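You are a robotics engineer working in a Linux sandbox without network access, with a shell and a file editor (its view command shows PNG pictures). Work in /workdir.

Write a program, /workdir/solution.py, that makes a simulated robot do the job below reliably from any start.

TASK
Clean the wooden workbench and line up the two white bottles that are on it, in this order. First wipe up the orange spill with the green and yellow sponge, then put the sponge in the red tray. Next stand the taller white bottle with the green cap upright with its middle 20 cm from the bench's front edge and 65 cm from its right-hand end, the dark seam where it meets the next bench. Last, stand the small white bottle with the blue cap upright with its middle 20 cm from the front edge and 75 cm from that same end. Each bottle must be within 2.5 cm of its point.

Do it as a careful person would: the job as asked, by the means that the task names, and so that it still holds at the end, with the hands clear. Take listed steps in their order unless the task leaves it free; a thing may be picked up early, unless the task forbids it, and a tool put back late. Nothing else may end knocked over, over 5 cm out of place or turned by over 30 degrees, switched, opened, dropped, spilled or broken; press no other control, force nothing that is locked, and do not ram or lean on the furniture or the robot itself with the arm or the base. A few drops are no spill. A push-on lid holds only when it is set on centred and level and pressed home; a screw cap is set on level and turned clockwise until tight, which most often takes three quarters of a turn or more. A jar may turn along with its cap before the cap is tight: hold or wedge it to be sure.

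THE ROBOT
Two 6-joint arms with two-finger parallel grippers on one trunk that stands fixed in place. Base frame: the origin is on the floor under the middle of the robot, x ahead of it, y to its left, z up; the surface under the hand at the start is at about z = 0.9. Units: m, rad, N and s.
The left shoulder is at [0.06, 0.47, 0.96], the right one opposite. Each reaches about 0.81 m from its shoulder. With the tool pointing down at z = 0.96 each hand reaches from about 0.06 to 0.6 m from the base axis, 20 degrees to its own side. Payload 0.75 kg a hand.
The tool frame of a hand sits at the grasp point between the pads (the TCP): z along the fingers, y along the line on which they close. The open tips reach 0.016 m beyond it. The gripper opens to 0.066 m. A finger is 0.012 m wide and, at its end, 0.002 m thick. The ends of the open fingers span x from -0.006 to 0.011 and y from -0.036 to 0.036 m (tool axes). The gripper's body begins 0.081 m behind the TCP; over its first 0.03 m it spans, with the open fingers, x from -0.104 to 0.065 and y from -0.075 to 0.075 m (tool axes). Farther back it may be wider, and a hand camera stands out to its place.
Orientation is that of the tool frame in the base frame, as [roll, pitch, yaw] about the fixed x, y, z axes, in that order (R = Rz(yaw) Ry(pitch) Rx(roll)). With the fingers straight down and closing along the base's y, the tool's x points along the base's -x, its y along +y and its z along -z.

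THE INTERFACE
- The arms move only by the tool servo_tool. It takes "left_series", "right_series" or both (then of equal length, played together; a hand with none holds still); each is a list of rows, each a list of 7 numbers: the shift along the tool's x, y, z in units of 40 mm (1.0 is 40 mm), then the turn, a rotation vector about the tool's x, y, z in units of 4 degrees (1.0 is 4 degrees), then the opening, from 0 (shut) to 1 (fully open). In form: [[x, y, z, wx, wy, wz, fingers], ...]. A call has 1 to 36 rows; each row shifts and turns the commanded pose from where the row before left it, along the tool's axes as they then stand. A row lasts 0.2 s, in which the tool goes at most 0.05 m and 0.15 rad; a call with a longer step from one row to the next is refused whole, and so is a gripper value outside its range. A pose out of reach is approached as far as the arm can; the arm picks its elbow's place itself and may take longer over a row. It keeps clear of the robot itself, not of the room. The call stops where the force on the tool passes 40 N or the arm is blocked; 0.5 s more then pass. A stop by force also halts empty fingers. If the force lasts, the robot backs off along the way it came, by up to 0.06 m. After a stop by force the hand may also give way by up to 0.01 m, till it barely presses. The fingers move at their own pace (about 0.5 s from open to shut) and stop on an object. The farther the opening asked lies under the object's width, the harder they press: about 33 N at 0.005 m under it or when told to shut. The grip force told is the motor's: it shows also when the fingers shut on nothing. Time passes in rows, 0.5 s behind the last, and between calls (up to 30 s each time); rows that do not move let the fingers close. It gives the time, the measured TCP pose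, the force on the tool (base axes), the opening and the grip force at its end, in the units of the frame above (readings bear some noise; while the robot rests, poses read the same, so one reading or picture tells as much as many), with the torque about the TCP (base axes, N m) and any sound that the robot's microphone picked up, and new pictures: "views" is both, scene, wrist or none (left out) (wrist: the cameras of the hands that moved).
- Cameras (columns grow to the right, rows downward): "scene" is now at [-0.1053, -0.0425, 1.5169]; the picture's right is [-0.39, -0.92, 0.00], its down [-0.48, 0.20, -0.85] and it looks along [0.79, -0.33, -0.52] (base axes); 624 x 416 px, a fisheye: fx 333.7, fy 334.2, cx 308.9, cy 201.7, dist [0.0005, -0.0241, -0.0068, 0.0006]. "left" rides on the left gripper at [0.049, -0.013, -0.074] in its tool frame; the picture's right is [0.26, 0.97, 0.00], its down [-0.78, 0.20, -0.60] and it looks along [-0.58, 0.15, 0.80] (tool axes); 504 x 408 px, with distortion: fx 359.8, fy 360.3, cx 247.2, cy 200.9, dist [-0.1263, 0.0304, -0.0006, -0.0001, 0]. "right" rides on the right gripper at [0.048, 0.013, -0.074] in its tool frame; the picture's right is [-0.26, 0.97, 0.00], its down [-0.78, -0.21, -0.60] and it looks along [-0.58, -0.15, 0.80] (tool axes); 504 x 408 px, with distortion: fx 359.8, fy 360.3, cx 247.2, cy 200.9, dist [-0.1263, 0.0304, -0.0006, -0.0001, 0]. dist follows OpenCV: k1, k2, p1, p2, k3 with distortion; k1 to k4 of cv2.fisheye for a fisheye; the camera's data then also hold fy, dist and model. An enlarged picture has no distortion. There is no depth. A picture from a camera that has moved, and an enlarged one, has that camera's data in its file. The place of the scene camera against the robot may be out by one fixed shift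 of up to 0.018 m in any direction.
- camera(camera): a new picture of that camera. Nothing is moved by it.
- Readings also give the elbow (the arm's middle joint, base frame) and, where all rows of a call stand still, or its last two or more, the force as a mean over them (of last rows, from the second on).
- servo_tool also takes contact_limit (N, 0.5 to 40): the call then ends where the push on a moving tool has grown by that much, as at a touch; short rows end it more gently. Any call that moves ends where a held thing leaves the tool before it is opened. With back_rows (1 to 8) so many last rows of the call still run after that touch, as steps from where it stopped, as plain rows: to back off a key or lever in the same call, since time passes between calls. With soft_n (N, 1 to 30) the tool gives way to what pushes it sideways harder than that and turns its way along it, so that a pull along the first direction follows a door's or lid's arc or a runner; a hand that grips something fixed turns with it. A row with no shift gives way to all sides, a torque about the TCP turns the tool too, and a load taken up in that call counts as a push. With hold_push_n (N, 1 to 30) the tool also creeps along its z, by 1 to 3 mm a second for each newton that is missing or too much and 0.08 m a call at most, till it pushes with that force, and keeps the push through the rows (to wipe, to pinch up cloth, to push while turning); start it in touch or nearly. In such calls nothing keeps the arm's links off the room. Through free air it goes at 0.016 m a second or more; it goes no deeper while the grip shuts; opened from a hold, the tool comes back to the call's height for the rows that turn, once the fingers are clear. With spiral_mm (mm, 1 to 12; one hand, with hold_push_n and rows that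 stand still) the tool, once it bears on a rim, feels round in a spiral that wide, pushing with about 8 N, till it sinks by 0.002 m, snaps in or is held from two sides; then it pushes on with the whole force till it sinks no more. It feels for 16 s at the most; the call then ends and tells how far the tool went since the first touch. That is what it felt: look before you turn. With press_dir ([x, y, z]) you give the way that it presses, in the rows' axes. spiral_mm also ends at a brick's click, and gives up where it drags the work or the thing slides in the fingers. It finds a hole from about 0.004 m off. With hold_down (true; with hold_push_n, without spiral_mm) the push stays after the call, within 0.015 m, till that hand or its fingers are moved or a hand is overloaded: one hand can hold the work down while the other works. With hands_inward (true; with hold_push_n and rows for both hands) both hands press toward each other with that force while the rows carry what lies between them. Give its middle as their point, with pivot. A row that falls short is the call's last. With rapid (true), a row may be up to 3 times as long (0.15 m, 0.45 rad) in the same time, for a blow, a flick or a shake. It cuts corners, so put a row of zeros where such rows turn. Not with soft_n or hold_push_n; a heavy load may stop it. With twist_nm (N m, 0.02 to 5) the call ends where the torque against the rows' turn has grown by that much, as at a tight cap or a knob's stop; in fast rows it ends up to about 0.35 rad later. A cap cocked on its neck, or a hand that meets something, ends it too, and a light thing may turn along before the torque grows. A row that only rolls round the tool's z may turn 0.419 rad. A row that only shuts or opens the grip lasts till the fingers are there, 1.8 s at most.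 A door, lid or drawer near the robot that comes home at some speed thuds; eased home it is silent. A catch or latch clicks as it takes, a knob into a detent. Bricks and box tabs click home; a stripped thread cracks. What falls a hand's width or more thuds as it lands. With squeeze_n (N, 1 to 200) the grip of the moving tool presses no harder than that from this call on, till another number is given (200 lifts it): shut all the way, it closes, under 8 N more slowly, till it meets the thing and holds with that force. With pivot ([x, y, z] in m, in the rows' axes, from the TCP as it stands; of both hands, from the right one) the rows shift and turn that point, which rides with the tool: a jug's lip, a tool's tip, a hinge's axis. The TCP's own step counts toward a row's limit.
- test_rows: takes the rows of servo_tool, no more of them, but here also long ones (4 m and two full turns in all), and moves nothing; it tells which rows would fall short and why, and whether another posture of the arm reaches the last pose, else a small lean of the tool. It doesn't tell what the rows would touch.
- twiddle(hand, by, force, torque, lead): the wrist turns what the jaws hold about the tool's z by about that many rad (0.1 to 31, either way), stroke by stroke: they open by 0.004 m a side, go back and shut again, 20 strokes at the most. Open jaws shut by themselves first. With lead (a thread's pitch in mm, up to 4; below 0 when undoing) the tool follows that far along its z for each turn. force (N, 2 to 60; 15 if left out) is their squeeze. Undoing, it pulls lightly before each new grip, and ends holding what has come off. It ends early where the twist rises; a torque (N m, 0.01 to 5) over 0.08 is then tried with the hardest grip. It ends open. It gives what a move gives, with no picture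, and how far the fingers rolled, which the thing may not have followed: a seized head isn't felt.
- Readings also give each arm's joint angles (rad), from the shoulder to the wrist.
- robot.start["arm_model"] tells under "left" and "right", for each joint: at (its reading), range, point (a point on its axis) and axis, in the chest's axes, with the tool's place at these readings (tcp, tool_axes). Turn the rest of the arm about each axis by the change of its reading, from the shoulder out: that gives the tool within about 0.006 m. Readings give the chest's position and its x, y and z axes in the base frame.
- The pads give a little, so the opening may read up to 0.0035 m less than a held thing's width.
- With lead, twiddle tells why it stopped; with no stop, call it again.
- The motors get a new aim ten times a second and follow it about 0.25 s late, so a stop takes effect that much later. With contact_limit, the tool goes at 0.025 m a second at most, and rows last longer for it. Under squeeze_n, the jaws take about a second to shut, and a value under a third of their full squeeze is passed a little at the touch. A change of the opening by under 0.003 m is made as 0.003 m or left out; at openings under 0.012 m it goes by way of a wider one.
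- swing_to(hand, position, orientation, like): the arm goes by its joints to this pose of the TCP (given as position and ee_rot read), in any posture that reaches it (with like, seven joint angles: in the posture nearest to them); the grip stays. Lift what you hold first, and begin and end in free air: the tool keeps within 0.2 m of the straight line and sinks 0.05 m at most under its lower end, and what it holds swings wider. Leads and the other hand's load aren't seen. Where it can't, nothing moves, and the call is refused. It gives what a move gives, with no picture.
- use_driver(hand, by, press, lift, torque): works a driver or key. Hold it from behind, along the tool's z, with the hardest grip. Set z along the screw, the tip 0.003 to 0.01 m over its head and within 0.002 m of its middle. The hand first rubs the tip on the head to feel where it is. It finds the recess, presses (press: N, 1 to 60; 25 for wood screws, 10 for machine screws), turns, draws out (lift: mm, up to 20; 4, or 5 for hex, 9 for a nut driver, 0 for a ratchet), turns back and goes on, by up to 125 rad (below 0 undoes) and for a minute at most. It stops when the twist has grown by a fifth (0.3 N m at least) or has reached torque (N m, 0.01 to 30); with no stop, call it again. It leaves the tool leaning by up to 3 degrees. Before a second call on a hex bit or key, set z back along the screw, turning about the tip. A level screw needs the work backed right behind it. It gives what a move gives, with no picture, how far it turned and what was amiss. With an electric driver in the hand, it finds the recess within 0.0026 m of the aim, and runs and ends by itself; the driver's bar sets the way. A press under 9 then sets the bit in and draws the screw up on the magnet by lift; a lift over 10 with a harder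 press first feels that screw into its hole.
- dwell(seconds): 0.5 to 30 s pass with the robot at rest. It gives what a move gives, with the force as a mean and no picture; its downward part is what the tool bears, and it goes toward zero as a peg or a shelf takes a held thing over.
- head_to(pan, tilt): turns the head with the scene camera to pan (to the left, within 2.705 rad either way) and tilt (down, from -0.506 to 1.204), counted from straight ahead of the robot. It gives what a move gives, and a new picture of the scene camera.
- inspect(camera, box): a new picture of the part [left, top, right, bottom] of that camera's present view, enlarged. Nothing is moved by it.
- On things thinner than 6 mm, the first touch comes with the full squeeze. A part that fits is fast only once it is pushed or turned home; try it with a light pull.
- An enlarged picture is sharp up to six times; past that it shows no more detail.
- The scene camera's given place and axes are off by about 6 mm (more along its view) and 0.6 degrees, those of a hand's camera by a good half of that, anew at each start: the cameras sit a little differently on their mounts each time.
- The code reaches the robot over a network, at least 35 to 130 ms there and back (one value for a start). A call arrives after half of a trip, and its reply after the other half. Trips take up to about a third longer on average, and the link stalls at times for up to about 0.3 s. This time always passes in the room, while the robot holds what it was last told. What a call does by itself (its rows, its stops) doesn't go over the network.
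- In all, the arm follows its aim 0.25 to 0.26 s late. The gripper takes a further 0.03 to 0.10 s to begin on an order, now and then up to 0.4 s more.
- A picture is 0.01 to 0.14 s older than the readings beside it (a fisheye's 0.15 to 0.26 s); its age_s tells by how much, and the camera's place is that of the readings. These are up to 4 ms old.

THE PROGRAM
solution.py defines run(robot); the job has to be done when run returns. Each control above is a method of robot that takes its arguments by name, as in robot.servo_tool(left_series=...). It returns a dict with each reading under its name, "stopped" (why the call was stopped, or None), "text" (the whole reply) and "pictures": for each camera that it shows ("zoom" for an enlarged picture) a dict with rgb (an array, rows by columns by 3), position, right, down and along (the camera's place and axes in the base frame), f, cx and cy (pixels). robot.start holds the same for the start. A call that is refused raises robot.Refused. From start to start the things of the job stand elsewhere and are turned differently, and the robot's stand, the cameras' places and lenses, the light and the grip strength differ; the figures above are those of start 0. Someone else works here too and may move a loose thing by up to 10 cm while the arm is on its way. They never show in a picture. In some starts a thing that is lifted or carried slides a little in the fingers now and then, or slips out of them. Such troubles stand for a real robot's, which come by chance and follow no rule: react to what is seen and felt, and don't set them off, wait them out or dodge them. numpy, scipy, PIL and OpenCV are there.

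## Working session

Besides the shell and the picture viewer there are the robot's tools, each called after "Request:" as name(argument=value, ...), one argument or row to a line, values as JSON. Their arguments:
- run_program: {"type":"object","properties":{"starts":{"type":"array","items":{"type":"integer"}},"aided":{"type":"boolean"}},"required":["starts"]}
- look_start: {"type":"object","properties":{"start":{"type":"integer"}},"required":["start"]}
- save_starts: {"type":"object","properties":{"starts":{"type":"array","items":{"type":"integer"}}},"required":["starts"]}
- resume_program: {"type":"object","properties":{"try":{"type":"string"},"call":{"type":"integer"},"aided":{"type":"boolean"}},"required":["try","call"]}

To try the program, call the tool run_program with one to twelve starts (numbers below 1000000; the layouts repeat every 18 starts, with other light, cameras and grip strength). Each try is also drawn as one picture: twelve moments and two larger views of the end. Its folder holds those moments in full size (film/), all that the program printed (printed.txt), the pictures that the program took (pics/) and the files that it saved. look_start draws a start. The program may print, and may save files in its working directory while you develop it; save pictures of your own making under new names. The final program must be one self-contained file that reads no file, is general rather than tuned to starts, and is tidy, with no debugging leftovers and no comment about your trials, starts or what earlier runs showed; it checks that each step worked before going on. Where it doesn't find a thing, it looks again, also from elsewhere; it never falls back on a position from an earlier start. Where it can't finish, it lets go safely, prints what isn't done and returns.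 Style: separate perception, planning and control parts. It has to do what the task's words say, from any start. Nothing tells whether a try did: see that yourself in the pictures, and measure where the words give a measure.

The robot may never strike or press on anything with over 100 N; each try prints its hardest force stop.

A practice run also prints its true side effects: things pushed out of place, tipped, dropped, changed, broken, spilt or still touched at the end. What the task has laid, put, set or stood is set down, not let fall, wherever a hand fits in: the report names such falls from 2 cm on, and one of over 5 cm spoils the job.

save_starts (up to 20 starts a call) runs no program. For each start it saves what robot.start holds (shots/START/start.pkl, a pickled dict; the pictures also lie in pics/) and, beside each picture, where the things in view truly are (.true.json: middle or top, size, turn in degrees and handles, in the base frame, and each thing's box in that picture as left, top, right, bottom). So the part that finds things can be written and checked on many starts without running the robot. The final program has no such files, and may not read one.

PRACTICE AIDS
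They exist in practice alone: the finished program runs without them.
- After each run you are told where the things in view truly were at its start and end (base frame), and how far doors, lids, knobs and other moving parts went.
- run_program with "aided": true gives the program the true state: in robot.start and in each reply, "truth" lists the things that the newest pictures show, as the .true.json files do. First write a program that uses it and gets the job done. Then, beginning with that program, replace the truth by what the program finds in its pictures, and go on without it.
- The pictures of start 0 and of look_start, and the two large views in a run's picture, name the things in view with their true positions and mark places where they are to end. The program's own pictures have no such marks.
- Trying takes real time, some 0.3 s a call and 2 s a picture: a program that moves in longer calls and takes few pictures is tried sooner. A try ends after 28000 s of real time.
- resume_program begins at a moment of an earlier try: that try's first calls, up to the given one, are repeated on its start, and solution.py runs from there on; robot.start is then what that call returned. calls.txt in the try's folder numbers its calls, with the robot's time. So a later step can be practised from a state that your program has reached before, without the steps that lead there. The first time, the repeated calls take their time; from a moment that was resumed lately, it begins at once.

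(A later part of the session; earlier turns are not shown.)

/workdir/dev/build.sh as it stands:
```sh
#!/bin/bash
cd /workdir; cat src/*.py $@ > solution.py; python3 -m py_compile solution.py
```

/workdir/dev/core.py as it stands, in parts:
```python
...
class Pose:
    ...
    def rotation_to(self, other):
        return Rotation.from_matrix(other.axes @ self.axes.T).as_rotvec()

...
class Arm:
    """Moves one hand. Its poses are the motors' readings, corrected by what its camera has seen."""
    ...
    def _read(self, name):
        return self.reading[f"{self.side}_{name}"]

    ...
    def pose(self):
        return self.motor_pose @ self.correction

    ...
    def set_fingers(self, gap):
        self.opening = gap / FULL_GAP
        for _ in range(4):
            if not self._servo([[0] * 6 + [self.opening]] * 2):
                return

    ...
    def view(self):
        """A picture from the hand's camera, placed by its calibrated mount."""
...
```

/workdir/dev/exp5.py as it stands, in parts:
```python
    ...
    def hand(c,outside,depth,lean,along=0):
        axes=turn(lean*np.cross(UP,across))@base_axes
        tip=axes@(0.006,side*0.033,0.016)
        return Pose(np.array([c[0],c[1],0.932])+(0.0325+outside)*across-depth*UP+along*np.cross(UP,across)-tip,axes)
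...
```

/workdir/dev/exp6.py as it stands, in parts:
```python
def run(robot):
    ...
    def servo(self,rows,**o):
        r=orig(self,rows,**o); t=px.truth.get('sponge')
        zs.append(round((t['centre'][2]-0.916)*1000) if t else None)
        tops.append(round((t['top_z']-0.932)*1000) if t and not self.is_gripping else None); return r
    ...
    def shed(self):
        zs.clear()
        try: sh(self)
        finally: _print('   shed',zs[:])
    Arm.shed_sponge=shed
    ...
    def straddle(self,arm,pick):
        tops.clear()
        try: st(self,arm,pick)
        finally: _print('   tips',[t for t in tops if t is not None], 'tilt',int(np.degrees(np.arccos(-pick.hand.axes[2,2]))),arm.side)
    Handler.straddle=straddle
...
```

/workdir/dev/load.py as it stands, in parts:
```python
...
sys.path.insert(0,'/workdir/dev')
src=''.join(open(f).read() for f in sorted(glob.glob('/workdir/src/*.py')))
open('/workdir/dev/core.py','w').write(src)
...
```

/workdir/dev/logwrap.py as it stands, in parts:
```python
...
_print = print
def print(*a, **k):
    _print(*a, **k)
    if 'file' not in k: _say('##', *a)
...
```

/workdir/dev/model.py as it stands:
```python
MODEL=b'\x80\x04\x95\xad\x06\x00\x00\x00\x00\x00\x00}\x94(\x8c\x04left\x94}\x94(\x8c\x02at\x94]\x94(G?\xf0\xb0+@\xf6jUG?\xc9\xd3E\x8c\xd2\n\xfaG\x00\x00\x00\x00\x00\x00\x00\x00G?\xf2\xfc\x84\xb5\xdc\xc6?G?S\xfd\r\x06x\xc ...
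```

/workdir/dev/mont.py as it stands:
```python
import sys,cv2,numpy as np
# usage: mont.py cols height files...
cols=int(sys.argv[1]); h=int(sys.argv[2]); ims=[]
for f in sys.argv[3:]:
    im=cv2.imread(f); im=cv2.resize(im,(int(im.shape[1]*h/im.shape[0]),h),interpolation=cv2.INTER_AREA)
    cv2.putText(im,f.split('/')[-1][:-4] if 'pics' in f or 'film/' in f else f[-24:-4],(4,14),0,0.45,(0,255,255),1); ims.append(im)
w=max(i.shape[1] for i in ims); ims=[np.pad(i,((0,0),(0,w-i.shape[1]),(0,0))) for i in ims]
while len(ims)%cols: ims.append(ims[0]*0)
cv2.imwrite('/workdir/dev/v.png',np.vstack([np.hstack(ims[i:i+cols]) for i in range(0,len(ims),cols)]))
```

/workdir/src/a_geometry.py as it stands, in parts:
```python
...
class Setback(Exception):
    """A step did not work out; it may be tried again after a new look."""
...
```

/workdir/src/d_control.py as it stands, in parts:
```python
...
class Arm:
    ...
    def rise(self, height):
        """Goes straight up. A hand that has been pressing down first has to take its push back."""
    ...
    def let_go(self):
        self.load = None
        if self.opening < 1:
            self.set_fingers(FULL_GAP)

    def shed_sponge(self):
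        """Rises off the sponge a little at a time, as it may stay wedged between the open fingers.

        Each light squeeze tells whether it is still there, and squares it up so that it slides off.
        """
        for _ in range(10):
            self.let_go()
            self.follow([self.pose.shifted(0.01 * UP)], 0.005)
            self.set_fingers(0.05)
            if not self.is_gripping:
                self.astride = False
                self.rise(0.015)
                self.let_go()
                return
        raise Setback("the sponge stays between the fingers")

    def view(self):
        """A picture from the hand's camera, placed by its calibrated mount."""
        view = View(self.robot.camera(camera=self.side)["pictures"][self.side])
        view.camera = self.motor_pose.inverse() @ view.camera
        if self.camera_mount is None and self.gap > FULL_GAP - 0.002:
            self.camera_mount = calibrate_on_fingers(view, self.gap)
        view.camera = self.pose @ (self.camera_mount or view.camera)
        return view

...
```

Request:
run_program(
  starts=[17,1,10,4],
  aided=true,
)

```text
start 17: the program crashed; ended at 378 s after 304 calls; force stops 0; side effects: sponge is still touched; picture: runs/021_start17/film.png
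truly, at the start (base frame, m): sponge middle [0.363, -0.283, 0.916]; red tray middle [0.504, -0.294, 0.922], turned 101.0 degrees; tyre sealant bottle middle [0.473, 0.062, 0.965], turned 25.0 degrees; tyre bench top top [0.418, -0.03, 0.9], turned -90.0 degrees; thread lock bottle middle [0.287, 0.089, 0.945], turned 155.0 degrees; tube patch middle [0.35, -0.37, 0.901], turned 90.0 degrees; tube patch middle [0.37, -0.41, 0.901], turned 90.0 degrees; tube patch middle [0.35, -0.45, 0.901], turned 90.0 degrees; half-filled inner tube middle [0.45, -0.63, 0.915], turned 130.0 degrees
truly, at the end (base frame, m): sponge middle [0.337, -0.137, 1.268]; red tray middle [0.504, -0.294, 0.922], turned 101.0 degrees; tyre sealant bottle middle [0.473, 0.062, 0.965], turned 25.0 degrees; tyre bench top top [0.418, -0.03, 0.9], turned -90.0 degrees; thread lock bottle middle [0.287, 0.089, 0.945], turned 155.0 degrees; scooter wheel middle [0.42, 0.57, 0.925], turned -70.0 degrees; rubber mallet middle [0.595, 0.27, 0.929], turned 90.0 degrees
truly, parts that move: patch press start button slides from 0 (shut) to 3 (open) mm: -0 at the start, -0 to -0 on the way, -0 at the end; patch press power switch turns from 0 (shut) to 50 (open) degrees: -0 at the start, -0 to -0 on the way, -0 at the end
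   tips [0, 0, 0, 0, 0, 2, 0, 0, 0, 1, 0] tilt 24 right
   shed [0, 0, 0, 0, 0, 1, 0, 1, 1, 0, 0, 1, 14, 0]
   tips [0, 0, 0, 0, 0, 0, 1, 0, 0, 1, 0] tilt 24 right
   shed [2, 2, 2, 2, 3, 4, 2, 8, 9, 2, 8, 9, 9, 2, 2, 2, 14, 2]
   tips [3, 3, 3, 3, 3, 5, 3, 3, 3, 3, 3] tilt 24 right
   shed [0, 0, 1, 1, 0, 0, 1, 0, 2, 2, 4, 11, 11, 13, 20, 19, 22, 30, 30, 33, 41, 41, 43, 49, 49, 52, 60, 60, 62, 69, 69]
Setback the sponge stays between the fingers
   shed [71, 80, 80, 83, 90, 89, 92, 101, 101, 103, 111, 111, 113, 120, 119, 121, 130, 130, 132, 141, 140, 142, 150, 150, 152, 160, 159, 161, 171, 172]
Setback the sponge stays between the fingers
   shed [174, 187, 186, 188, 196, 195, 197, 212, 212, 214, 222, 221, 223, 232, 231, 233, 243, 242, 243, 252, 252, 253, 263, 262, 264, 274, 272, 273, 283, 282]
Setback the sponge stays between the fingers
   shed [284, 293, 292, 294, 302, 301, 303, 313, 312, 314, 324, 323, 326, 333, 331, 333, 347, 332, 340, 343, 334, 338, 338, 344, 346, 344, 345, 351, 351, 350]
Setback the sponge stays between the fingers
   shed [351, 352, 351, 352, 352, 351, 352, 352, 350, 352, 352, 349, 348, 348, 342, 334, 339, 339, 354, 339, 337, 352, 352, 339, 345, 342, 352, 354, 354, 352]
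Traceback (most recent call last):
  File "solution.py", line 1762, in run
    h.clear_hands(job.kept_free); _log.close(); _pickle.dump(_sights, open('sights.pkl', 'wb'))
    ~~~~~~~~~~~~~^^^^^^^^^^^^^^^
  File "solution.py", line 1440, in clear_hands
    arm.shed_sponge()
    ~~~~~~~~~~~~~~~^^
  File "solution.py", line 1742, in shed
    try: sh(self)
         ~~^^^^^^
  File "solution.py", line 1270, in shed_sponge
    raise Setback("the sponge stays between the fingers")
<run_path>.Setback: the sponge stays between the fingers

start 1: the program ran to its end; ended at 395 s after 338 calls; force stops 0; side effects: none; picture: runs/021_start1/film.png
truly, at the start (base frame, m): sponge middle [0.261, 0.021, 0.916]; red tray middle [0.45, -0.18, 0.922], turned 90.0 degrees; tyre sealant bottle middle [0.428, 0.266, 0.965], turned -68.0 degrees; tyre bench top top [0.368, 0.12, 0.9], turned -90.0 degrees; thread lock bottle middle [0.323, 0.281, 0.945], turned -138.0 degrees; tube patch middle [0.3, -0.22, 0.901], turned 90.0 degrees; tube patch middle [0.32, -0.26, 0.901], turned 90.0 degrees; tube patch middle [0.3, -0.3, 0.901], turned 90.0 degrees; air hose middle [0.637, 0.143, 0.912]; rubber mallet middle [0.545, 0.42, 0.929], turned 90.0 degrees; half-filled inner tube middle [0.4, -0.48, 0.915], turned 130.0 degrees
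truly, at the end (base frame, m): sponge middle [0.275, -0.309, 0.918]; red tray middle [0.45, -0.18, 0.922], turned 90.0 degrees; tyre sealant bottle middle [0.428, 0.266, 0.965], turned -68.0 degrees; tyre bench top top [0.368, 0.12, 0.9], turned -90.0 degrees; thread lock bottle middle [0.323, 0.281, 0.945], turned -138.0 degrees; half-filled inner tube middle [0.4, -0.48, 0.915], turned 130.0 degrees; half-filled inner tube middle [0.36, -0.75, 0.915], turned 130.0 degrees; rubber mallet middle [0.545, 0.42, 0.929], turned 90.0 degrees; tube patch middle [0.33, -0.261, 0.901], turned 110.0 degrees; scooter wheel middle [0.37, 0.72, 0.925], turned -70.0 degrees; patch press power switch middle [0.58, -0.555, 0.924], turned to -0.0 degrees (shut 0.0, open 50.0); patch press start button middle [0.593, -0.5, 0.93], slid to -0.0 (shut 0.0, open 0.003); tube patch middle [0.311, -0.2, 0.901], turned 78.0 degrees
truly, parts that move: patch press power switch turns from 0 (shut) to 50 (open) degrees: -0 at the start, -0 to -0 on the way, -0 at the end; patch press start button slides from 0 (shut) to 3 (open) mm: -0 at the start, -0 to -0 on the way, -0 at the end
   tips [0, 0, 0, 0, 0, 0, 0, 0, 0, 0, 0] tilt 24 right
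   shed [2, 2, 2, 2, 2, 3, 2, 2, 2, 2, 2, 2, 14, 2]
   tips [3, 3, 3, 3, 3, 3, 4, 3, 3, 2, 3] tilt 20 right
   shed [0, 0, 1, 0, 0, 0, 0, 0, 1, 0, 0, 1, 13, 0]
   tips [0, 0, 0, 0, 0, 0, 0, 1, 0, 0, 1, 4] tilt 25 right
   shed [0, 1, 1, 6, 14, 0]
   tips [0, 0, 0, 0, 0, 3, 1, 0, 0, 0, 0] tilt 24 right
   shed [0, 0, 0, 0, 1, 1, 1, 0, 1, 1, 0, 0, 1, 1, 0, 0, 1, 0, 2, 1, 3, 6, 6, 14, 17]
   tips [0, 0, 0, 0, 0, 4, 0, 0, 0, 1, 0] tilt 25 right
   shed [2, 2, 2, 2, 2, 4, 4, 2, 10, 10, 2, 2, 2, 2, 2]
   tips [3, 3, 3, 3, 3, 3, 3, 3, 2, 2, 3] tilt 24 right
   shed [2, 2, 3, 2, 3, 3, 2, 2, 3, 3, 2, 2, 3, 2, 2, 2, 2, 2]

start 10: the program ran to its end; ended at 441 s after 344 calls; force stops 0; side effects: none; picture: runs/021_start10/film.png
truly, at the start (base frame, m): sponge middle [0.405, -0.148, 0.916]; red tray middle [0.447, -0.337, 0.922], turned 167.0 degrees; tyre sealant bottle middle [0.441, 0.126, 0.965], turned 99.0 degrees; tyre bench top top [0.368, 0.02, 0.9], turned -90.0 degrees; thread lock bottle middle [0.261, 0.155, 0.945], turned -34.0 degrees; tube patch middle [0.3, -0.32, 0.901], turned 90.0 degrees; tube patch middle [0.32, -0.36, 0.901], turned 90.0 degrees; tube patch middle [0.3, -0.4, 0.901], turned 90.0 degrees; air hose middle [0.637, 0.043, 0.912]; half-filled inner tube middle [0.4, -0.58, 0.915], turned 130.0 degrees; air chuck middle [0.71, -0.085, 0.957], turned -90.0 degrees
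truly, at the end (base frame, m): sponge middle [0.291, -0.076, 0.916]; red tray middle [0.447, -0.337, 0.922], turned 167.0 degrees; tyre sealant bottle middle [0.441, 0.126, 0.965], turned 99.0 degrees; tyre bench top top [0.368, 0.02, 0.9], turned -90.0 degrees; thread lock bottle middle [0.261, 0.155, 0.945], turned -34.0 degrees; half-filled inner tube middle [0.4, -0.58, 0.915], turned 130.0 degrees; tube patch middle [0.3, -0.4, 0.901], turned 90.0 degrees; scooter wheel middle [0.37, 0.62, 0.925], turned -70.0 degrees; tube patch middle [0.32, -0.36, 0.901], turned 90.0 degrees; tube patch middle [0.3, -0.32, 0.901], turned 90.0 degrees; rubber mallet middle [0.545, 0.32, 0.929], turned 90.0 degrees; patch press start button middle [0.593, -0.6, 0.93], slid to -0.0 (shut 0.0, open 0.003); patch press power switch middle [0.58, -0.655, 0.924], turned to -0.0 degrees (shut 0.0, open 50.0); half-filled inner tube middle [0.36, -0.85, 0.915], turned 130.0 degrees
truly, parts that move: patch press start button slides from 0 (shut) to 3 (open) mm: -0 at the start, -0 to -0 on the way, -0 at the end; patch press power switch turns from 0 (shut) to 50 (open) degrees: -0 at the start, -0 to -0 on the way, -0 at the end; tyre inflator vent button slides from 0 (shut) to 3 (open) mm: -0 at the start, -0 to -0 on the way, -0 at the end; tyre inflator fill button slides from 0 (shut) to 3 (open) mm: -0 at the start, -0 to -0 on the way, -0 at the end; bead breaker lever turns from 0 (shut) to 70 (open) degrees: -0 at the start, -0 to -0 on the way, -0 at the end
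   tips [0, 0, 0, 0, 0, 6, 0, 0, 0, 1, 2, 2, 2] tilt 24 right
   shed [0, 2, 2, 0, 4, 4, 0, 0, 1, 0, 0, 0, 0, 0]
   tips [0, 0, 0, 0, 0, 0, 0, 0, 0, 0, 0, 0] tilt 12 right
   shed [0, 1, 2, 0, 0, 0, 0, 0, 0, 0, 0, 0, 0, 0, 1, 0, 0]
   tips [0, 0, 0, 0, 0, 0, 0, 0, 0, 0, 0, 0, 0, 0, 0, 0] tilt 20 right
   shed [0, 0, 0, 0, 0, 0, 1, 0, 0, 1, 0, 0, 1, 12, 0]
   tips [0, 0, 0, 0, 0, 0, 5, 0, 0, 0] tilt 12 right
   shed [0, 0, 0, 0, 0, 0, 0, 0, 1, 0, 0]
   tips [0, 0, 0, 0, 0, 1, 0, 1, 0, 0, 0] tilt 25 right
   shed [0, 0, 0, 0, 0, 0, 0, 0, 1, 0, 0, 1, 13, 0]
   tips [0, 0, 0, 0, 0, 0, 2, 0, 0, 0, 0] tilt 24 right
   shed [0, 0, 1, 0, 0, 1, 0, 0, 1, 0, 0, 1, 0, 7, 6, 16, 0]

start 4: the program ran to its end; ended at 406 s after 321 calls; force stops 0; side effects: none; picture: runs/021_start4/film.png
truly, at the start (base frame, m): sponge middle [0.324, -0.212, 0.916]; red tray middle [0.468, -0.333, 0.922], turned 180.0 degrees; tyre sealant bottle middle [0.426, 0.131, 0.965], turned -106.0 degrees; tyre bench top top [0.368, 0.02, 0.9], turned -90.0 degrees; thread lock bottle middle [0.365, 0.122, 0.945], turned -98.0 degrees; tube patch middle [0.3, -0.32, 0.901], turned 90.0 degrees; tube patch middle [0.32, -0.36, 0.901], turned 90.0 degrees; tube patch middle [0.3, -0.4, 0.901], turned 90.0 degrees; air hose middle [0.637, 0.043, 0.912]; half-filled inner tube middle [0.4, -0.58, 0.915], turned 130.0 degrees; air chuck middle [0.71, -0.085, 0.957], turned -90.0 degrees
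truly, at the end (base frame, m): sponge middle [0.296, -0.287, 0.917]; red tray middle [0.468, -0.333, 0.922], turned 180.0 degrees; tyre sealant bottle middle [0.426, 0.131, 0.965], turned -106.0 degrees; tyre bench top top [0.368, 0.02, 0.9], turned -90.0 degrees; thread lock bottle middle [0.365, 0.122, 0.945], turned -98.0 degrees; half-filled inner tube middle [0.4, -0.58, 0.915], turned 130.0 degrees; tube patch middle [0.3, -0.4, 0.901], turned 90.0 degrees; scooter wheel middle [0.37, 0.62, 0.925], turned -70.0 degrees; tube patch middle [0.32, -0.36, 0.901], turned 90.0 degrees; tube patch middle [0.298, -0.322, 0.901], turned 96.0 degrees; rubber mallet middle [0.545, 0.32, 0.929], turned 90.0 degrees; patch press start button middle [0.593, -0.6, 0.93], slid to -0.0 (shut 0.0, open 0.003); patch press power switch middle [0.58, -0.655, 0.924], turned to -0.0 degrees (shut 0.0, open 50.0); half-filled inner tube middle [0.36, -0.85, 0.915], turned 130.0 degrees
truly, parts that move: patch press start button slides from 0 (shut) to 3 (open) mm: -0 at the start, -0 to -0 on the way, -0 at the end; patch press power switch turns from 0 (shut) to 50 (open) degrees: -0 at the start, -0 to -0 on the way, -0 at the end; tyre inflator vent button slides from 0 (shut) to 3 (open) mm: -0 at the start, -0 to -0 on the way, -0 at the end; tyre inflator fill button slides from 0 (shut) to 3 (open) mm: -0 at the start, -0 to -0 on the way, -0 at the end; bead breaker lever turns from 0 (shut) to 70 (open) degrees: -0 at the start, -0 to -0 on the way, -0 at the end; tyre inflator pressure dial turns from 0 (shut) to 120 (open) degrees: -0 at the start, -0 to -0 on the way, -0 at the end
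   tips [0, 0, 0, 0, 0, 6, 0, 1, 0, 0, 0] tilt 24 right
   shed [0, 0, 1, 0, 0, 1, 0, 0, 1, 0, 0, 1, 14, 0]
   tips [0, 0, 0, 0, 0, 0, 1, 0, 0, 1, 0] tilt 29 right
   shed [0, 0, 1, 0, 0, 1, 0, 0, 1, 0, 2, 2, 14, 12]
   tips [0, 0, 0, 0, 0, 1, 0, 0, 0, 0] tilt 12 right
   shed [0, 0, 1, 0, 0, 1, 0, 0, 1, 13, 0]
   tips [0, 0, 0, 0, 0, 0, 2, 1, 0, 1, 0] tilt 20 right
   shed [0, 0, 1, 0, 0, 1, 0, 0, 1, 0, 0, 0, 0, 0]
   tips [0, 0, 0, 0, 0, 2, 1, 1, 0, 0, 0] tilt 24 right
   shed [0, 0, 1, 0, 0, 0, 0, 0, 1, 0, 0, 1, 12, 0]
   tips [0, 0, 0, 0, 0, 1, 1, 0, 0, 0] tilt 12 right
   shed [1, 2, 2, 1, 2, 2, 1, 1, 2, 14, 1]
```

```bash
cd /workdir; grep -n "lower" runs/021_start17/log.txt | tail -1; sed 's/, /,/g; s/ser servo<//; s/ t[0-9]* / /' runs/021_start17/log.txt | awk '$1>=146 && $1<=172' | cut -c1-140; ls runs/021_start17/film
```

```text
165:153 ser servo<lower r3 t192 p[0.349, -0.136, 0.925] F[3.4, 2.7, 8.4] g0.030/11.3 | spong [0.344, -0.132, 0.919] 0.94
146 move r5 p[0.34,-0.266,0.946] F[-9.6,-9.4,-2.6] g0.030/10.7 | spong [0.332,-0.257,0.937] 0.958
147 move r4 p[0.346,-0.215,0.945] F[-9.3,-9.4,-2.2] g0.030/11.3 | spong [0.339,-0.209,0.938] 0.958
148 move r4 p[0.346,-0.162,0.945] F[-9.0,-10.7,-2.0] g0.030/11.1 | spong [0.341,-0.157,0.938] 0.96
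149 move r3 p[0.348,-0.133,0.947] F[-9.7,-11.4,-3.4] g0.030/11.2 | spong [0.343,-0.129,0.939] 0.961
150 lower r2 p[0.349,-0.132,0.943] F[-0.4,0.1,5.0] g0.030/10.6 | spong [0.345,-0.128,0.935] 0.957
151 lower r3 p[0.349,-0.136,0.937] F[1.1,3.2,7.4] g0.030/10.4 | spong [0.345,-0.131,0.93] 0.952
152 lower r3 p[0.35,-0.136,0.931] F[2.5,1.9,7.7] g0.030/10.7 | spong [0.346,-0.132,0.924] 0.945
153 lower r3 p[0.349,-0.136,0.925] F[3.4,2.7,8.4] g0.030/11.3 | spong [0.344,-0.132,0.919] 0.94
154 set_fingers r2 p[0.348,-0.136,0.923] F[3.2,2.8,6.5] g0.066/0.2 | spong [0.344,-0.131,0.916] 0.932
155 shed_sponge r2 p[0.344,-0.139,0.921] F[-4.8,-2.7,-6.3] g0.066/0.6 | spong [0.34,-0.133,0.916] 0.932
156 set_fingers r2 p[0.344,-0.14,0.922] F[-1.6,-0.2,-0.6] g0.048/5.5 STOP stopped in row 2 (right hand): the held thing left the tool; the c
157 set_fingers r2 p[0.344,-0.14,0.922] F[-0.7,-1.1,-0.1] g0.048/4.9
158 set_fingers r2 p[0.344,-0.14,0.922] F[2.3,2.1,1.8] g0.066/0.0 | spong [0.341,-0.133,0.916] 0.932
159 shed_sponge r2 p[0.342,-0.142,0.921] F[-4.2,-2.7,-8.8] g0.066/0.0 | spong [0.34,-0.133,0.916] 0.932
160 set_fingers r2 p[0.342,-0.142,0.922] F[-1.3,0.5,-0.6] g0.051/3.7 | spong [0.34,-0.133,0.917] 0.933
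161 set_fingers r2 p[0.342,-0.142,0.923] F[0.9,1.6,-4.6] g0.066/0.0 | spong [0.34,-0.133,0.916] 0.932
162 shed_sponge r2 p[0.342,-0.142,0.929] F[-1.1,-1.8,-11.7] g0.066/0.0 | spong [0.34,-0.134,0.918] 0.935
163 set_fingers r2 p[0.343,-0.142,0.931] F[-2.5,-2.4,-3.8] g0.051/4.2 | spong [0.341,-0.133,0.918] 0.936
164 set_fingers r2 p[0.342,-0.141,0.932] F[-2.6,-0.9,-1.1] g0.066/0.1 | spong [0.341,-0.133,0.92] 0.937
165 shed_sponge r2 p[0.341,-0.143,0.939] F[-1.0,-1.5,-9.3] g0.066/0.0 | spong [0.34,-0.135,0.927] 0.945
166 set_fingers r2 p[0.341,-0.143,0.94] F[-1.2,-2.6,-4.4] g0.051/3.7 | spong [0.339,-0.134,0.927] 0.945
167 set_fingers r2 p[0.341,-0.142,0.941] F[-2.4,-1.9,-1.6] g0.066/0.1 | spong [0.339,-0.134,0.929] 0.947
168 shed_sponge r2 p[0.341,-0.142,0.948] F[-2.5,-1.7,-10.7] g0.066/0.1 | spong [0.34,-0.134,0.936] 0.954
169 set_fingers r2 p[0.343,-0.143,0.949] F[2.5,1.3,-0.9] g0.051/3.8 | spong [0.341,-0.134,0.935] 0.953
170 set_fingers r2 p[0.342,-0.142,0.95] F[4.4,6.6,-3.7] g0.066/0.0 | spong [0.341,-0.134,0.938] 0.956
171 shed_sponge r2 p[0.341,-0.143,0.958] F[-0.7,-1.7,-9.8] g0.066/0.0 | spong [0.34,-0.135,0.946] 0.965
172 set_fingers r2 p[0.342,-0.144,0.96] F[0.8,-0.2,-2.6] g0.051/4.0
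00_0s.png
01_22s.png
02_44s.png
03_61s.png
04_88s.png
05_111s.png
06_138s.png
07_175s.png
08_220s.png
09_258s.png
10_319s.png
11_378s.png
```

View /workdir/runs/021_start17/film.png

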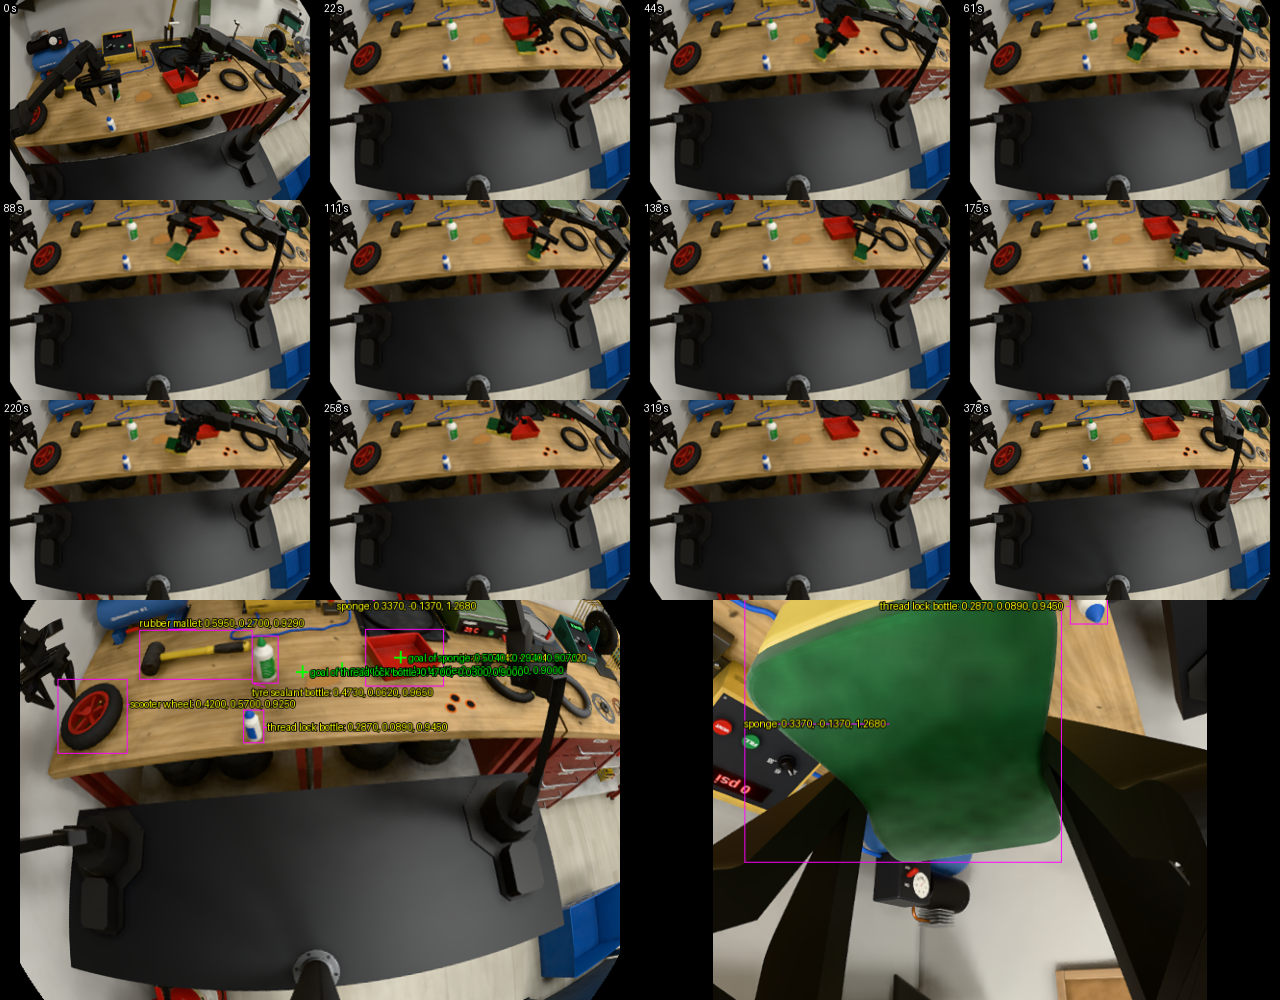

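```bash
cd /workdir; cat > dev/exp7.py <<'EOF'

def run(robot):
    import pickle
    st=dict(robot.start); st.setdefault('arm_model', pickle.loads(MODEL)); robot.start=st
    arm=Arm(robot,'right')
    p0=arm.pose
    def show(tag):
        t=[t for t in arm.reading['truth'] if t['name']=='sponge'][0]
        print(tag,'hand',np.round((arm.pose.position-p0.position)*1000,1),'turn',np.round(np.degrees(p0.rotation_to(arm.pose)),1),'gap',arm.gap,arm._read('grip_force'),t['centre'],t['top_z'])
    show('start'); print(np.round(p0.axes,2)); arm.view(); robot.inspect(camera='scene',box=[260,20,380,120])
    arm.reading=robot.dwell(seconds=8); show('dwell')
    for g in (0.04,0.028,0.015):
        arm.set_fingers(g); show(g); arm.set_fingers(0.066); show('open'); arm.reading=robot.dwell(seconds=2); show('dwell')
    arm.view()
EOF
dev/build.sh dev/model.py dev/exp7.py
```

```text
(no output)
```

Request:
resume_program(
  try="021_start17",
  call=170,
  aided=true,
)

```text
start 17: the program ran to its end; ended at 238 s after 13 calls; force stops 0; side effects: none; picture: runs/022_start17/film.png
truly, at the start (base frame, m): sponge middle [0.363, -0.283, 0.916]; red tray middle [0.504, -0.294, 0.922], turned 101.0 degrees; tyre sealant bottle middle [0.473, 0.062, 0.965], turned 25.0 degrees; tyre bench top top [0.418, -0.03, 0.9], turned -90.0 degrees; thread lock bottle middle [0.287, 0.089, 0.945], turned 155.0 degrees; tube patch middle [0.35, -0.37, 0.901], turned 90.0 degrees; tube patch middle [0.37, -0.41, 0.901], turned 90.0 degrees; tube patch middle [0.35, -0.45, 0.901], turned 90.0 degrees; half-filled inner tube middle [0.45, -0.63, 0.915], turned 130.0 degrees
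truly, at the end (base frame, m): sponge middle [0.354, -0.138, 0.916]; red tray middle [0.504, -0.294, 0.922], turned 101.0 degrees; tyre sealant bottle middle [0.473, 0.062, 0.965], turned 25.0 degrees; tyre bench top top [0.418, -0.03, 0.9], turned -90.0 degrees; thread lock bottle middle [0.287, 0.089, 0.945], turned 155.0 degrees; tube patch middle [0.337, -0.387, 0.901], turned 96.0 degrees; tube patch middle [0.37, -0.41, 0.901], turned 91.0 degrees; scooter wheel middle [0.42, 0.57, 0.925], turned -70.0 degrees; tube patch middle [0.35, -0.45, 0.901], turned 90.0 degrees; air hose middle [0.687, -0.007, 0.912]; small tyre middle [0.502, -0.252, 0.61], turned 115.0 degrees; rubber mallet middle [0.595, 0.27, 0.929], turned 90.0 degrees; air chuck middle [0.76, -0.135, 0.957], turned -90.0 degrees; small tyre middle [0.501, -0.255, 0.56], turned 161.0 degrees
truly, parts that move: patch press power switch turns from 0 (shut) to 50 (open) degrees: -0 at the start, -0 to -0 on the way, -0 at the end
start hand [0. 0. 0.] turn [0. 0. 0.] gap 0.0659 0.0 [0.341, -0.134, 0.938] 0.956
[[-0.27 -0.95  0.18]
 [-0.89  0.31  0.33]
 [-0.36 -0.07 -0.93]]
dwell hand [1.  0.1 2.4] turn [ 0.2 -0.2 -0. ] gap 0.0659 0.1 [0.342, -0.134, 0.94] 0.959
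0.04 hand [ 1.4 -0.2  2.6] turn [ 0.2 -0.5 -0.1] gap 0.0416 4.5 [0.342, -0.134, 0.938] 0.957
open hand [1.7 0.1 3. ] turn [ 0.2 -0.6 -0.1] gap 0.0656 0.1 [0.343, -0.133, 0.941] 0.96
dwell hand [1.5 0.3 3.2] turn [ 0.3 -0.6 -0. ] gap 0.0656 0.2 [0.342, -0.133, 0.941] 0.961
0.028 hand [1.7 0.5 3.5] turn [ 0.3 -0.7 -0. ] gap 0.0297 7.8 [0.342, -0.133, 0.937] 0.958
open hand [1.4 0.  3.6] turn [ 0.2 -0.6  0.1] gap 0.0656 0.1 [0.342, -0.133, 0.941] 0.961
dwell hand [ 1.4 -0.2  4.2] turn [ 0.3 -0.7  0.1] gap 0.0656 0.1 [0.342, -0.133, 0.942] 0.962
0.015 hand [ 1.4 -0.5  4.5] turn [ 0.2 -0.6 -0.2] gap 0.0149 2.1 [0.355, -0.137, 0.924] 0.951
open hand [0.7 0.3 4.5] turn [ 0.3 -0.5  0. ] gap 0.0656 0.1 [0.354, -0.138, 0.916] 0.932
dwell hand [0.9 0.5 5.4] turn [ 0.4 -0.5  0. ] gap 0.0656 0.0 [0.354, -0.138, 0.916] 0.932
```

```bash
cd /workdir; p=runs/022_start17/pics; ls $p/*png | tail -4; python3 dev/mont.py 3 500 $(ls $p/*png | tail -3 | head -2)
```

```text
runs/022_start17/pics/201_right.png
runs/022_start17/pics/202_zoom.png
runs/022_start17/pics/215_right.png
```

View /workdir/dev/v.png

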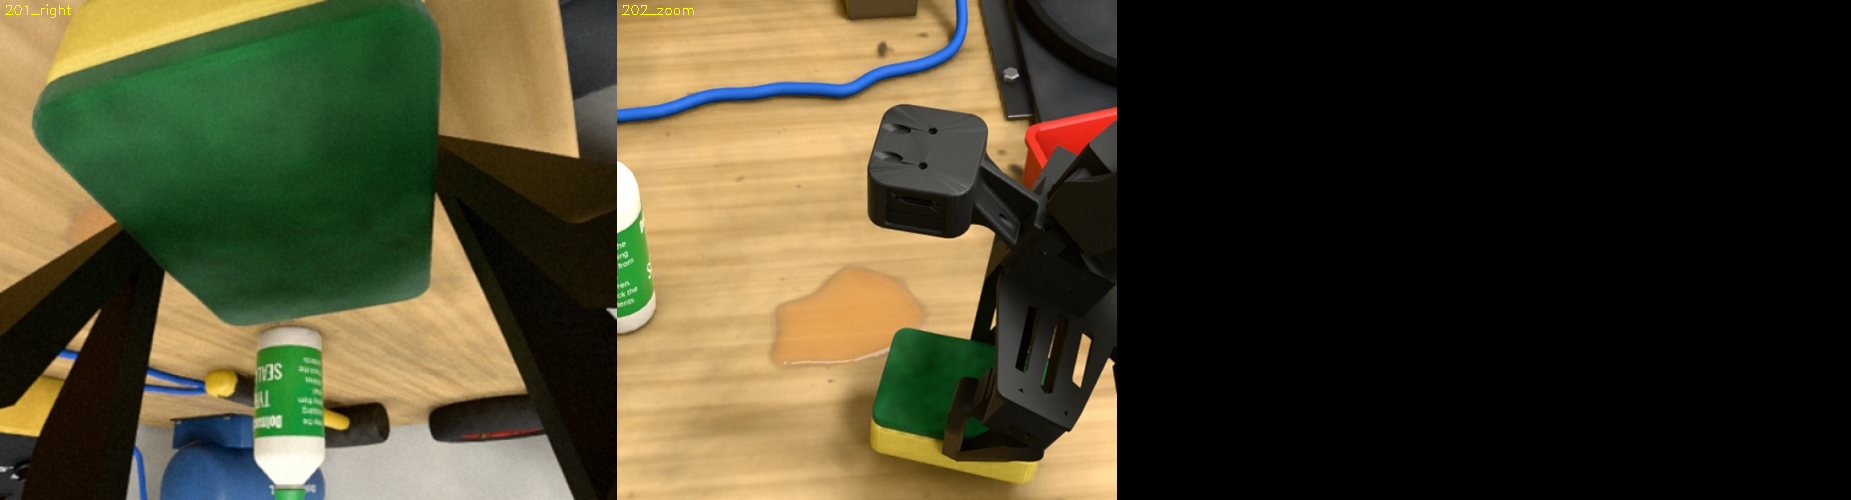

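```bash
cd /workdir; cat > dev/sub.py <<'EOF'
A,B,C,D,E=['/workdir/src/'+n for n in ('a_geometry.py','b_perception.py','c_planning.py','d_control.py','e_job.py')]
def sub(p,a,b):
    s=open(p).read(); assert s.count(a)==1,(p,a,s.count(a)); open(p,'w').write(s.replace(a,b))
def between(p,a,b,new):
    s=open(p).read(); assert s.count(a)==1,(p,a,s.count(a)); i=s.index(a); j=s.index(b,i+1); open(p,'w').write(s[:i]+new+s[j:])
EOF
python3 - <<'EOF'
import sys; sys.path.insert(0,'/workdir/dev')
from sub import *
between(D,"    def shed_sponge(self):","    def view(self):",'''    def shed_sponge(self):
        """Leaves the sponge, which may stay wedged between the open fingers: shut near its top, they slide off it."""
        self.let_go()
        self.rise(0.018)
        self.set_fingers(0)
        if self.is_gripping:
            raise Setback("the sponge stays between the fingers")
        self.astride = False
        self.rise(0.025)
        self.let_go()

''')
s=open('/workdir/dev/exp6.py').read()
s=s.replace("zs.append(round((t['centre'][2]-0.916)*1000) if t else None)","zs.append((round((t['centre'][2]-0.916)*1000),round(self.gap*1000),np.array(t['centre'])) if t else None)")
s=s.replace("_print('   shed',zs[:])","_print('   shed',' '.join(f'{z[0]}'+'c'*(z[1]<60) for z in zs),'moved',round(np.linalg.norm((zs[-1][2]-zs[0][2])[:2])*1000))")
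s=s.replace("finally: _print('   tips',[t for t in tops if t is not None], 'tilt',int(np.degrees(np.arccos(-pick.hand.axes[2,2]))),arm.side)","finally: _print('   tip',max(t or 0 for t in tops),end='')")
open('/workdir/dev/exp6.py','w').write(s)
EOF
dev/build.sh dev/logwrap.py dev/exp6.py
```

```text
(no output)
```

Request:
run_program(
  starts=[17,1,10,15],
  aided=true,
)

```text
start 17: the program ran to its end; ended at 245 s after 177 calls; force stops 0; side effects: sponge tipped; sponge on the floor; sponge was dropped, not set down; picture: runs/023_start17/film.png
truly, at the start (base frame, m): sponge middle [0.363, -0.283, 0.916]; red tray middle [0.504, -0.294, 0.922], turned 101.0 degrees; tyre sealant bottle middle [0.473, 0.062, 0.965], turned 25.0 degrees; tyre bench top top [0.418, -0.03, 0.9], turned -90.0 degrees; thread lock bottle middle [0.287, 0.089, 0.945], turned 155.0 degrees; tube patch middle [0.35, -0.37, 0.901], turned 90.0 degrees; tube patch middle [0.37, -0.41, 0.901], turned 90.0 degrees; tube patch middle [0.35, -0.45, 0.901], turned 90.0 degrees; half-filled inner tube middle [0.45, -0.63, 0.915], turned 130.0 degrees
truly, at the end (base frame, m): red tray middle [0.504, -0.294, 0.922], turned 101.0 degrees; tyre sealant bottle middle [0.473, 0.062, 0.965], turned 25.0 degrees; tyre bench top top [0.418, -0.03, 0.9], turned -90.0 degrees; thread lock bottle middle [0.287, 0.089, 0.945], turned 155.0 degrees; tube patch middle [0.35, -0.45, 0.901], turned 90.0 degrees; tube patch middle [0.37, -0.41, 0.901], turned 90.0 degrees; tube patch middle [0.346, -0.377, 0.901], turned 94.0 degrees; scooter wheel middle [0.42, 0.57, 0.925], turned -70.0 degrees; half-filled inner tube middle [0.45, -0.63, 0.915], turned 130.0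 degrees; rubber mallet middle [0.595, 0.27, 0.929], turned 90.0 degrees; patch press start button middle [0.643, -0.65, 0.93], slid to -0.0 (shut 0.0, open 0.003)
truly, parts that move: patch press start button slides from 0 (shut) to 3 (open) mm: -0 at the start, -0 to -0 on the way, -0 at the end; patch press power switch turns from 0 (shut) to 50 (open) degrees: -0 at the start, -0 to -0 on the way, -0 at the end; compressor power switch turns from 0 (shut) to 50 (open) degrees: -0 at the start, -0 to -0 on the way, -0 at the end; compressor drain valve turns from 0 (shut) to 90 (open) degrees: -0 at the start, -0 to -0 on the way, -0 at the end
   tip 2   shed 0 0 0 3c 16c 26c 0 moved 4
   tip 1   shed 2 3 2 3c 19c 25c 20 moved 19
Setback not found: sponge
Setback not found: sponge
Setback not found: sponge
Setback not found: sponge

start 1: the program ran to its end; ended at 358 s after 295 calls; force stops 0; side effects: patch was pushed out of place; patch was pushed out of place; picture: runs/023_start1/film.png
truly, at the start (base frame, m): sponge middle [0.261, 0.021, 0.916]; red tray middle [0.45, -0.18, 0.922], turned 90.0 degrees; tyre sealant bottle middle [0.428, 0.266, 0.965], turned -68.0 degrees; tyre bench top top [0.368, 0.12, 0.9], turned -90.0 degrees; thread lock bottle middle [0.323, 0.281, 0.945], turned -138.0 degrees; tube patch middle [0.3, -0.22, 0.901], turned 90.0 degrees; tube patch middle [0.32, -0.26, 0.901], turned 90.0 degrees; tube patch middle [0.3, -0.3, 0.901], turned 90.0 degrees; air hose middle [0.637, 0.143, 0.912]; rubber mallet middle [0.545, 0.42, 0.929], turned 90.0 degrees; half-filled inner tube middle [0.4, -0.48, 0.915], turned 130.0 degrees
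truly, at the end (base frame, m): sponge middle [0.285, -0.103, 0.916]; red tray middle [0.45, -0.18, 0.922], turned 90.0 degrees; tyre sealant bottle middle [0.428, 0.266, 0.965], turned -68.0 degrees; tyre bench top top [0.368, 0.12, 0.9], turned -90.0 degrees; thread lock bottle middle [0.323, 0.281, 0.945], turned -138.0 degrees; half-filled inner tube middle [0.4, -0.48, 0.915], turned 130.0 degrees; tube patch middle [0.29, -0.31, 0.901], turned 94.0 degrees; half-filled inner tube middle [0.36, -0.75, 0.915], turned 130.0 degrees; rubber mallet middle [0.545, 0.42, 0.929], turned 90.0 degrees; scooter wheel middle [0.37, 0.72, 0.925], turned -70.0 degrees; tube patch middle [0.365, -0.239, 0.901], turned 26.0 degrees; patch press power switch middle [0.58, -0.555, 0.924], turned to -0.0 degrees (shut 0.0, open 50.0); patch press start button middle [0.593, -0.5, 0.93], slid to -0.0 (shut 0.0, open 0.003); tube patch middle [0.363, -0.195, 0.901], turned 147.0 degrees
truly, parts that move: patch press power switch turns from 0 (shut) to 50 (open) degrees: -0 at the start, -0 to -0 on the way, -0 at the end; patch press start button slides from 0 (shut) to 3 (open) mm: -0 at the start, -0 to -0 on the way, -0 at the end
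   tip 16   shed 2 2 2 3c 19c 25c 2 moved 6
   tip 4   shed 1 11 21 24c moved 3
Setback the sponge stays between the fingers
   shed 0 0 0c 0c 0 moved 0
   tip 0   shed 2 3 2 2c 14c 2 moved 15
   tip 3   shed 2 6 17 10c 33c 1 moved 17
   tip 14   shed 5 12 4 1c 1c 1c 1 moved 25
   tip 5   shed 0 1 0 0 2c 14c 20c 0 moved 11

start 10: the program ran to its end; ended at 406 s after 294 calls; force stops 0; side effects: none; picture: runs/023_start10/film.png
truly, at the start (base frame, m): sponge middle [0.405, -0.148, 0.916]; red tray middle [0.447, -0.337, 0.922], turned 167.0 degrees; tyre sealant bottle middle [0.441, 0.126, 0.965], turned 99.0 degrees; tyre bench top top [0.368, 0.02, 0.9], turned -90.0 degrees; thread lock bottle middle [0.261, 0.155, 0.945], turned -34.0 degrees; tube patch middle [0.3, -0.32, 0.901], turned 90.0 degrees; tube patch middle [0.32, -0.36, 0.901], turned 90.0 degrees; tube patch middle [0.3, -0.4, 0.901], turned 90.0 degrees; air hose middle [0.637, 0.043, 0.912]; half-filled inner tube middle [0.4, -0.58, 0.915], turned 130.0 degrees; air chuck middle [0.71, -0.085, 0.957], turned -90.0 degrees
truly, at the end (base frame, m): sponge middle [0.308, -0.074, 0.916]; red tray middle [0.447, -0.337, 0.922], turned 167.0 degrees; tyre sealant bottle middle [0.441, 0.126, 0.965], turned 99.0 degrees; tyre bench top top [0.368, 0.02, 0.9], turned -90.0 degrees; thread lock bottle middle [0.261, 0.155, 0.945], turned -34.0 degrees; half-filled inner tube middle [0.4, -0.58, 0.915], turned 130.0 degrees; tube patch middle [0.3, -0.4, 0.901], turned 90.0 degrees; scooter wheel middle [0.37, 0.62, 0.925], turned -70.0 degrees; tube patch middle [0.32, -0.36, 0.901], turned 90.0 degrees; tube patch middle [0.3, -0.321, 0.901], turned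 87.0 degrees; rubber mallet middle [0.545, 0.32, 0.929], turned 90.0 degrees; patch press start button middle [0.593, -0.6, 0.93], slid to -0.0 (shut 0.0, open 0.003); patch press power switch middle [0.58, -0.655, 0.924], turned to -0.0 degrees (shut 0.0, open 50.0); half-filled inner tube middle [0.36, -0.85, 0.915], turned 130.0 degrees
truly, parts that move: patch press start button slides from 0 (shut) to 3 (open) mm: -0 at the start, -0 to -0 on the way, -0 at the end; patch press power switch turns from 0 (shut) to 50 (open) degrees: -0 at the start, -0 to -0 on the way, -0 at the end; tyre inflator vent button slides from 0 (shut) to 3 (open) mm: -0 at the start, -0 to -0 on the way, -0 at the end; tyre inflator fill button slides from 0 (shut) to 3 (open) mm: -0 at the start, -0 to -0 on the way, -0 at the end; bead breaker lever turns from 0 (shut) to 70 (open) degrees: -0 at the start, -0 to -0 on the way, -0 at the end
   tip 1   shed 0 1 0 3c 14c 20c 0 moved 10
   tip 0   shed 0 0 0 2c 9c 17c 0 moved 4
   tip 0   shed 0 0 0 2c 17c 0 moved 13
   tip 0   shed 0 1 0 2c 18c 24c 0 moved 2
   tip 2   shed 0 1 0 3c 14c 22c 0 moved 7
   tip 4   shed 0 0 0 0 4c 13c 21c 0 moved 7

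start 15: the program ran to its end; ended at 354 s after 299 calls; force stops 0; side effects: none; picture: runs/023_start15/film.png
truly, at the start (base frame, m): sponge middle [0.313, -0.24, 0.916]; red tray middle [0.457, -0.224, 0.922], turned 85.0 degrees; tyre sealant bottle middle [0.474, 0.118, 0.965], turned -84.0 degrees; tyre bench top top [0.368, 0.02, 0.9], turned -90.0 degrees; thread lock bottle middle [0.39, 0.141, 0.945], turned -27.0 degrees; tube patch middle [0.3, -0.32, 0.901], turned 90.0 degrees; tube patch middle [0.32, -0.36, 0.901], turned 90.0 degrees; tube patch middle [0.3, -0.4, 0.901], turned 90.0 degrees; air hose middle [0.637, 0.043, 0.912]; air chuck middle [0.71, -0.085, 0.957], turned -90.0 degrees
truly, at the end (base frame, m): sponge middle [0.292, -0.183, 0.916]; red tray middle [0.457, -0.224, 0.922], turned 85.0 degrees; tyre sealant bottle middle [0.474, 0.118, 0.965], turned -84.0 degrees; tyre bench top top [0.368, 0.02, 0.9], turned -90.0 degrees; thread lock bottle middle [0.39, 0.141, 0.945], turned -27.0 degrees; half-filled inner tube middle [0.4, -0.58, 0.915], turned 130.0 degrees; tube patch middle [0.3, -0.4, 0.901], turned 90.0 degrees; scooter wheel middle [0.37, 0.62, 0.925], turned -70.0 degrees; tube patch middle [0.32, -0.36, 0.901], turned 90.0 degrees; tube patch middle [0.27, -0.335, 0.901], turned 97.0 degrees; rubber mallet middle [0.545, 0.32, 0.929], turned 90.0 degrees; patch press start button middle [0.593, -0.6, 0.93], slid to -0.0 (shut 0.0, open 0.003); patch press power switch middle [0.58, -0.655, 0.924], turned to -0.0 degrees (shut 0.0, open 50.0); half-filled inner tube middle [0.36, -0.85, 0.915], turned 130.0 degrees
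truly, parts that move: patch press start button slides from 0 (shut) to 3 (open) mm: -0 at the start, -0 to -0 on the way, -0 at the end; patch press power switch turns from 0 (shut) to 50 (open) degrees: -0 at the start, -0 to -0 on the way, -0 at the end
   tip 4   shed 0 0 0 0c 0c 0c 0c 0 moved 41
   tip 0   shed 1 2 2 4c 1c 1 moved 40
   tip 4   shed 0 0 3c 23c 0 moved 13
   tip 0   shed 0 7 14 13c moved 3
Setback the sponge stays between the fingers
   shed 0 0 0 0c 0c 0 moved 0
   tip 3   shed 0 0 0 0c 0c 0c 0c 0 moved 51
   tip 1   shed 0 1 0 3c 19c 27c 0 moved 8
```

```bash
cd /workdir; cat runs/021*/log.txt | grep "set_fingers" | grep -E "g0.0(4[6-9]|5[0-2])/" | sed 's/.* g0.0..\///; s/ .*//' | sort -n | uniq -c | awk '{printf "%s:%s ",$2,$1}'; echo; cat runs/021*/log.txt | grep -E "g0.066/" | sed 's/.* g0.0..\///; s/ .*//' | sort -n | uniq -c | awk '{printf "%s:%s ",$2,$1}'
```

```text
0.0:3 0.1:3 0.2:1 0.8:1 1.2:2 1.5:2 1.6:1 1.7:2 1.9:3 2.0:2 2.1:3 2.2:1 2.3:1 2.5:2 2.6:2 2.7:1 2.8:2 2.9:6 3.0:2 3.1:9 3.2:2 3.3:12 3.4:5 3.5:8 3.6:5 3.7:11 3.8:7 3.9:3 4.0:3 4.1:2 4.2:3 4.3:3 4.4:2 4.5:3 4.6:4 4.7:3 4.8:5 4.9:3 5.0:1 5.2:1 5.3:1 5.5:1 5.6:1 
0.0:319 0.1:317 0.2:46 0.3:4 0.4:8 0.5:6 0.6:3 0.7:1 0.8:2 0.9:1 
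```

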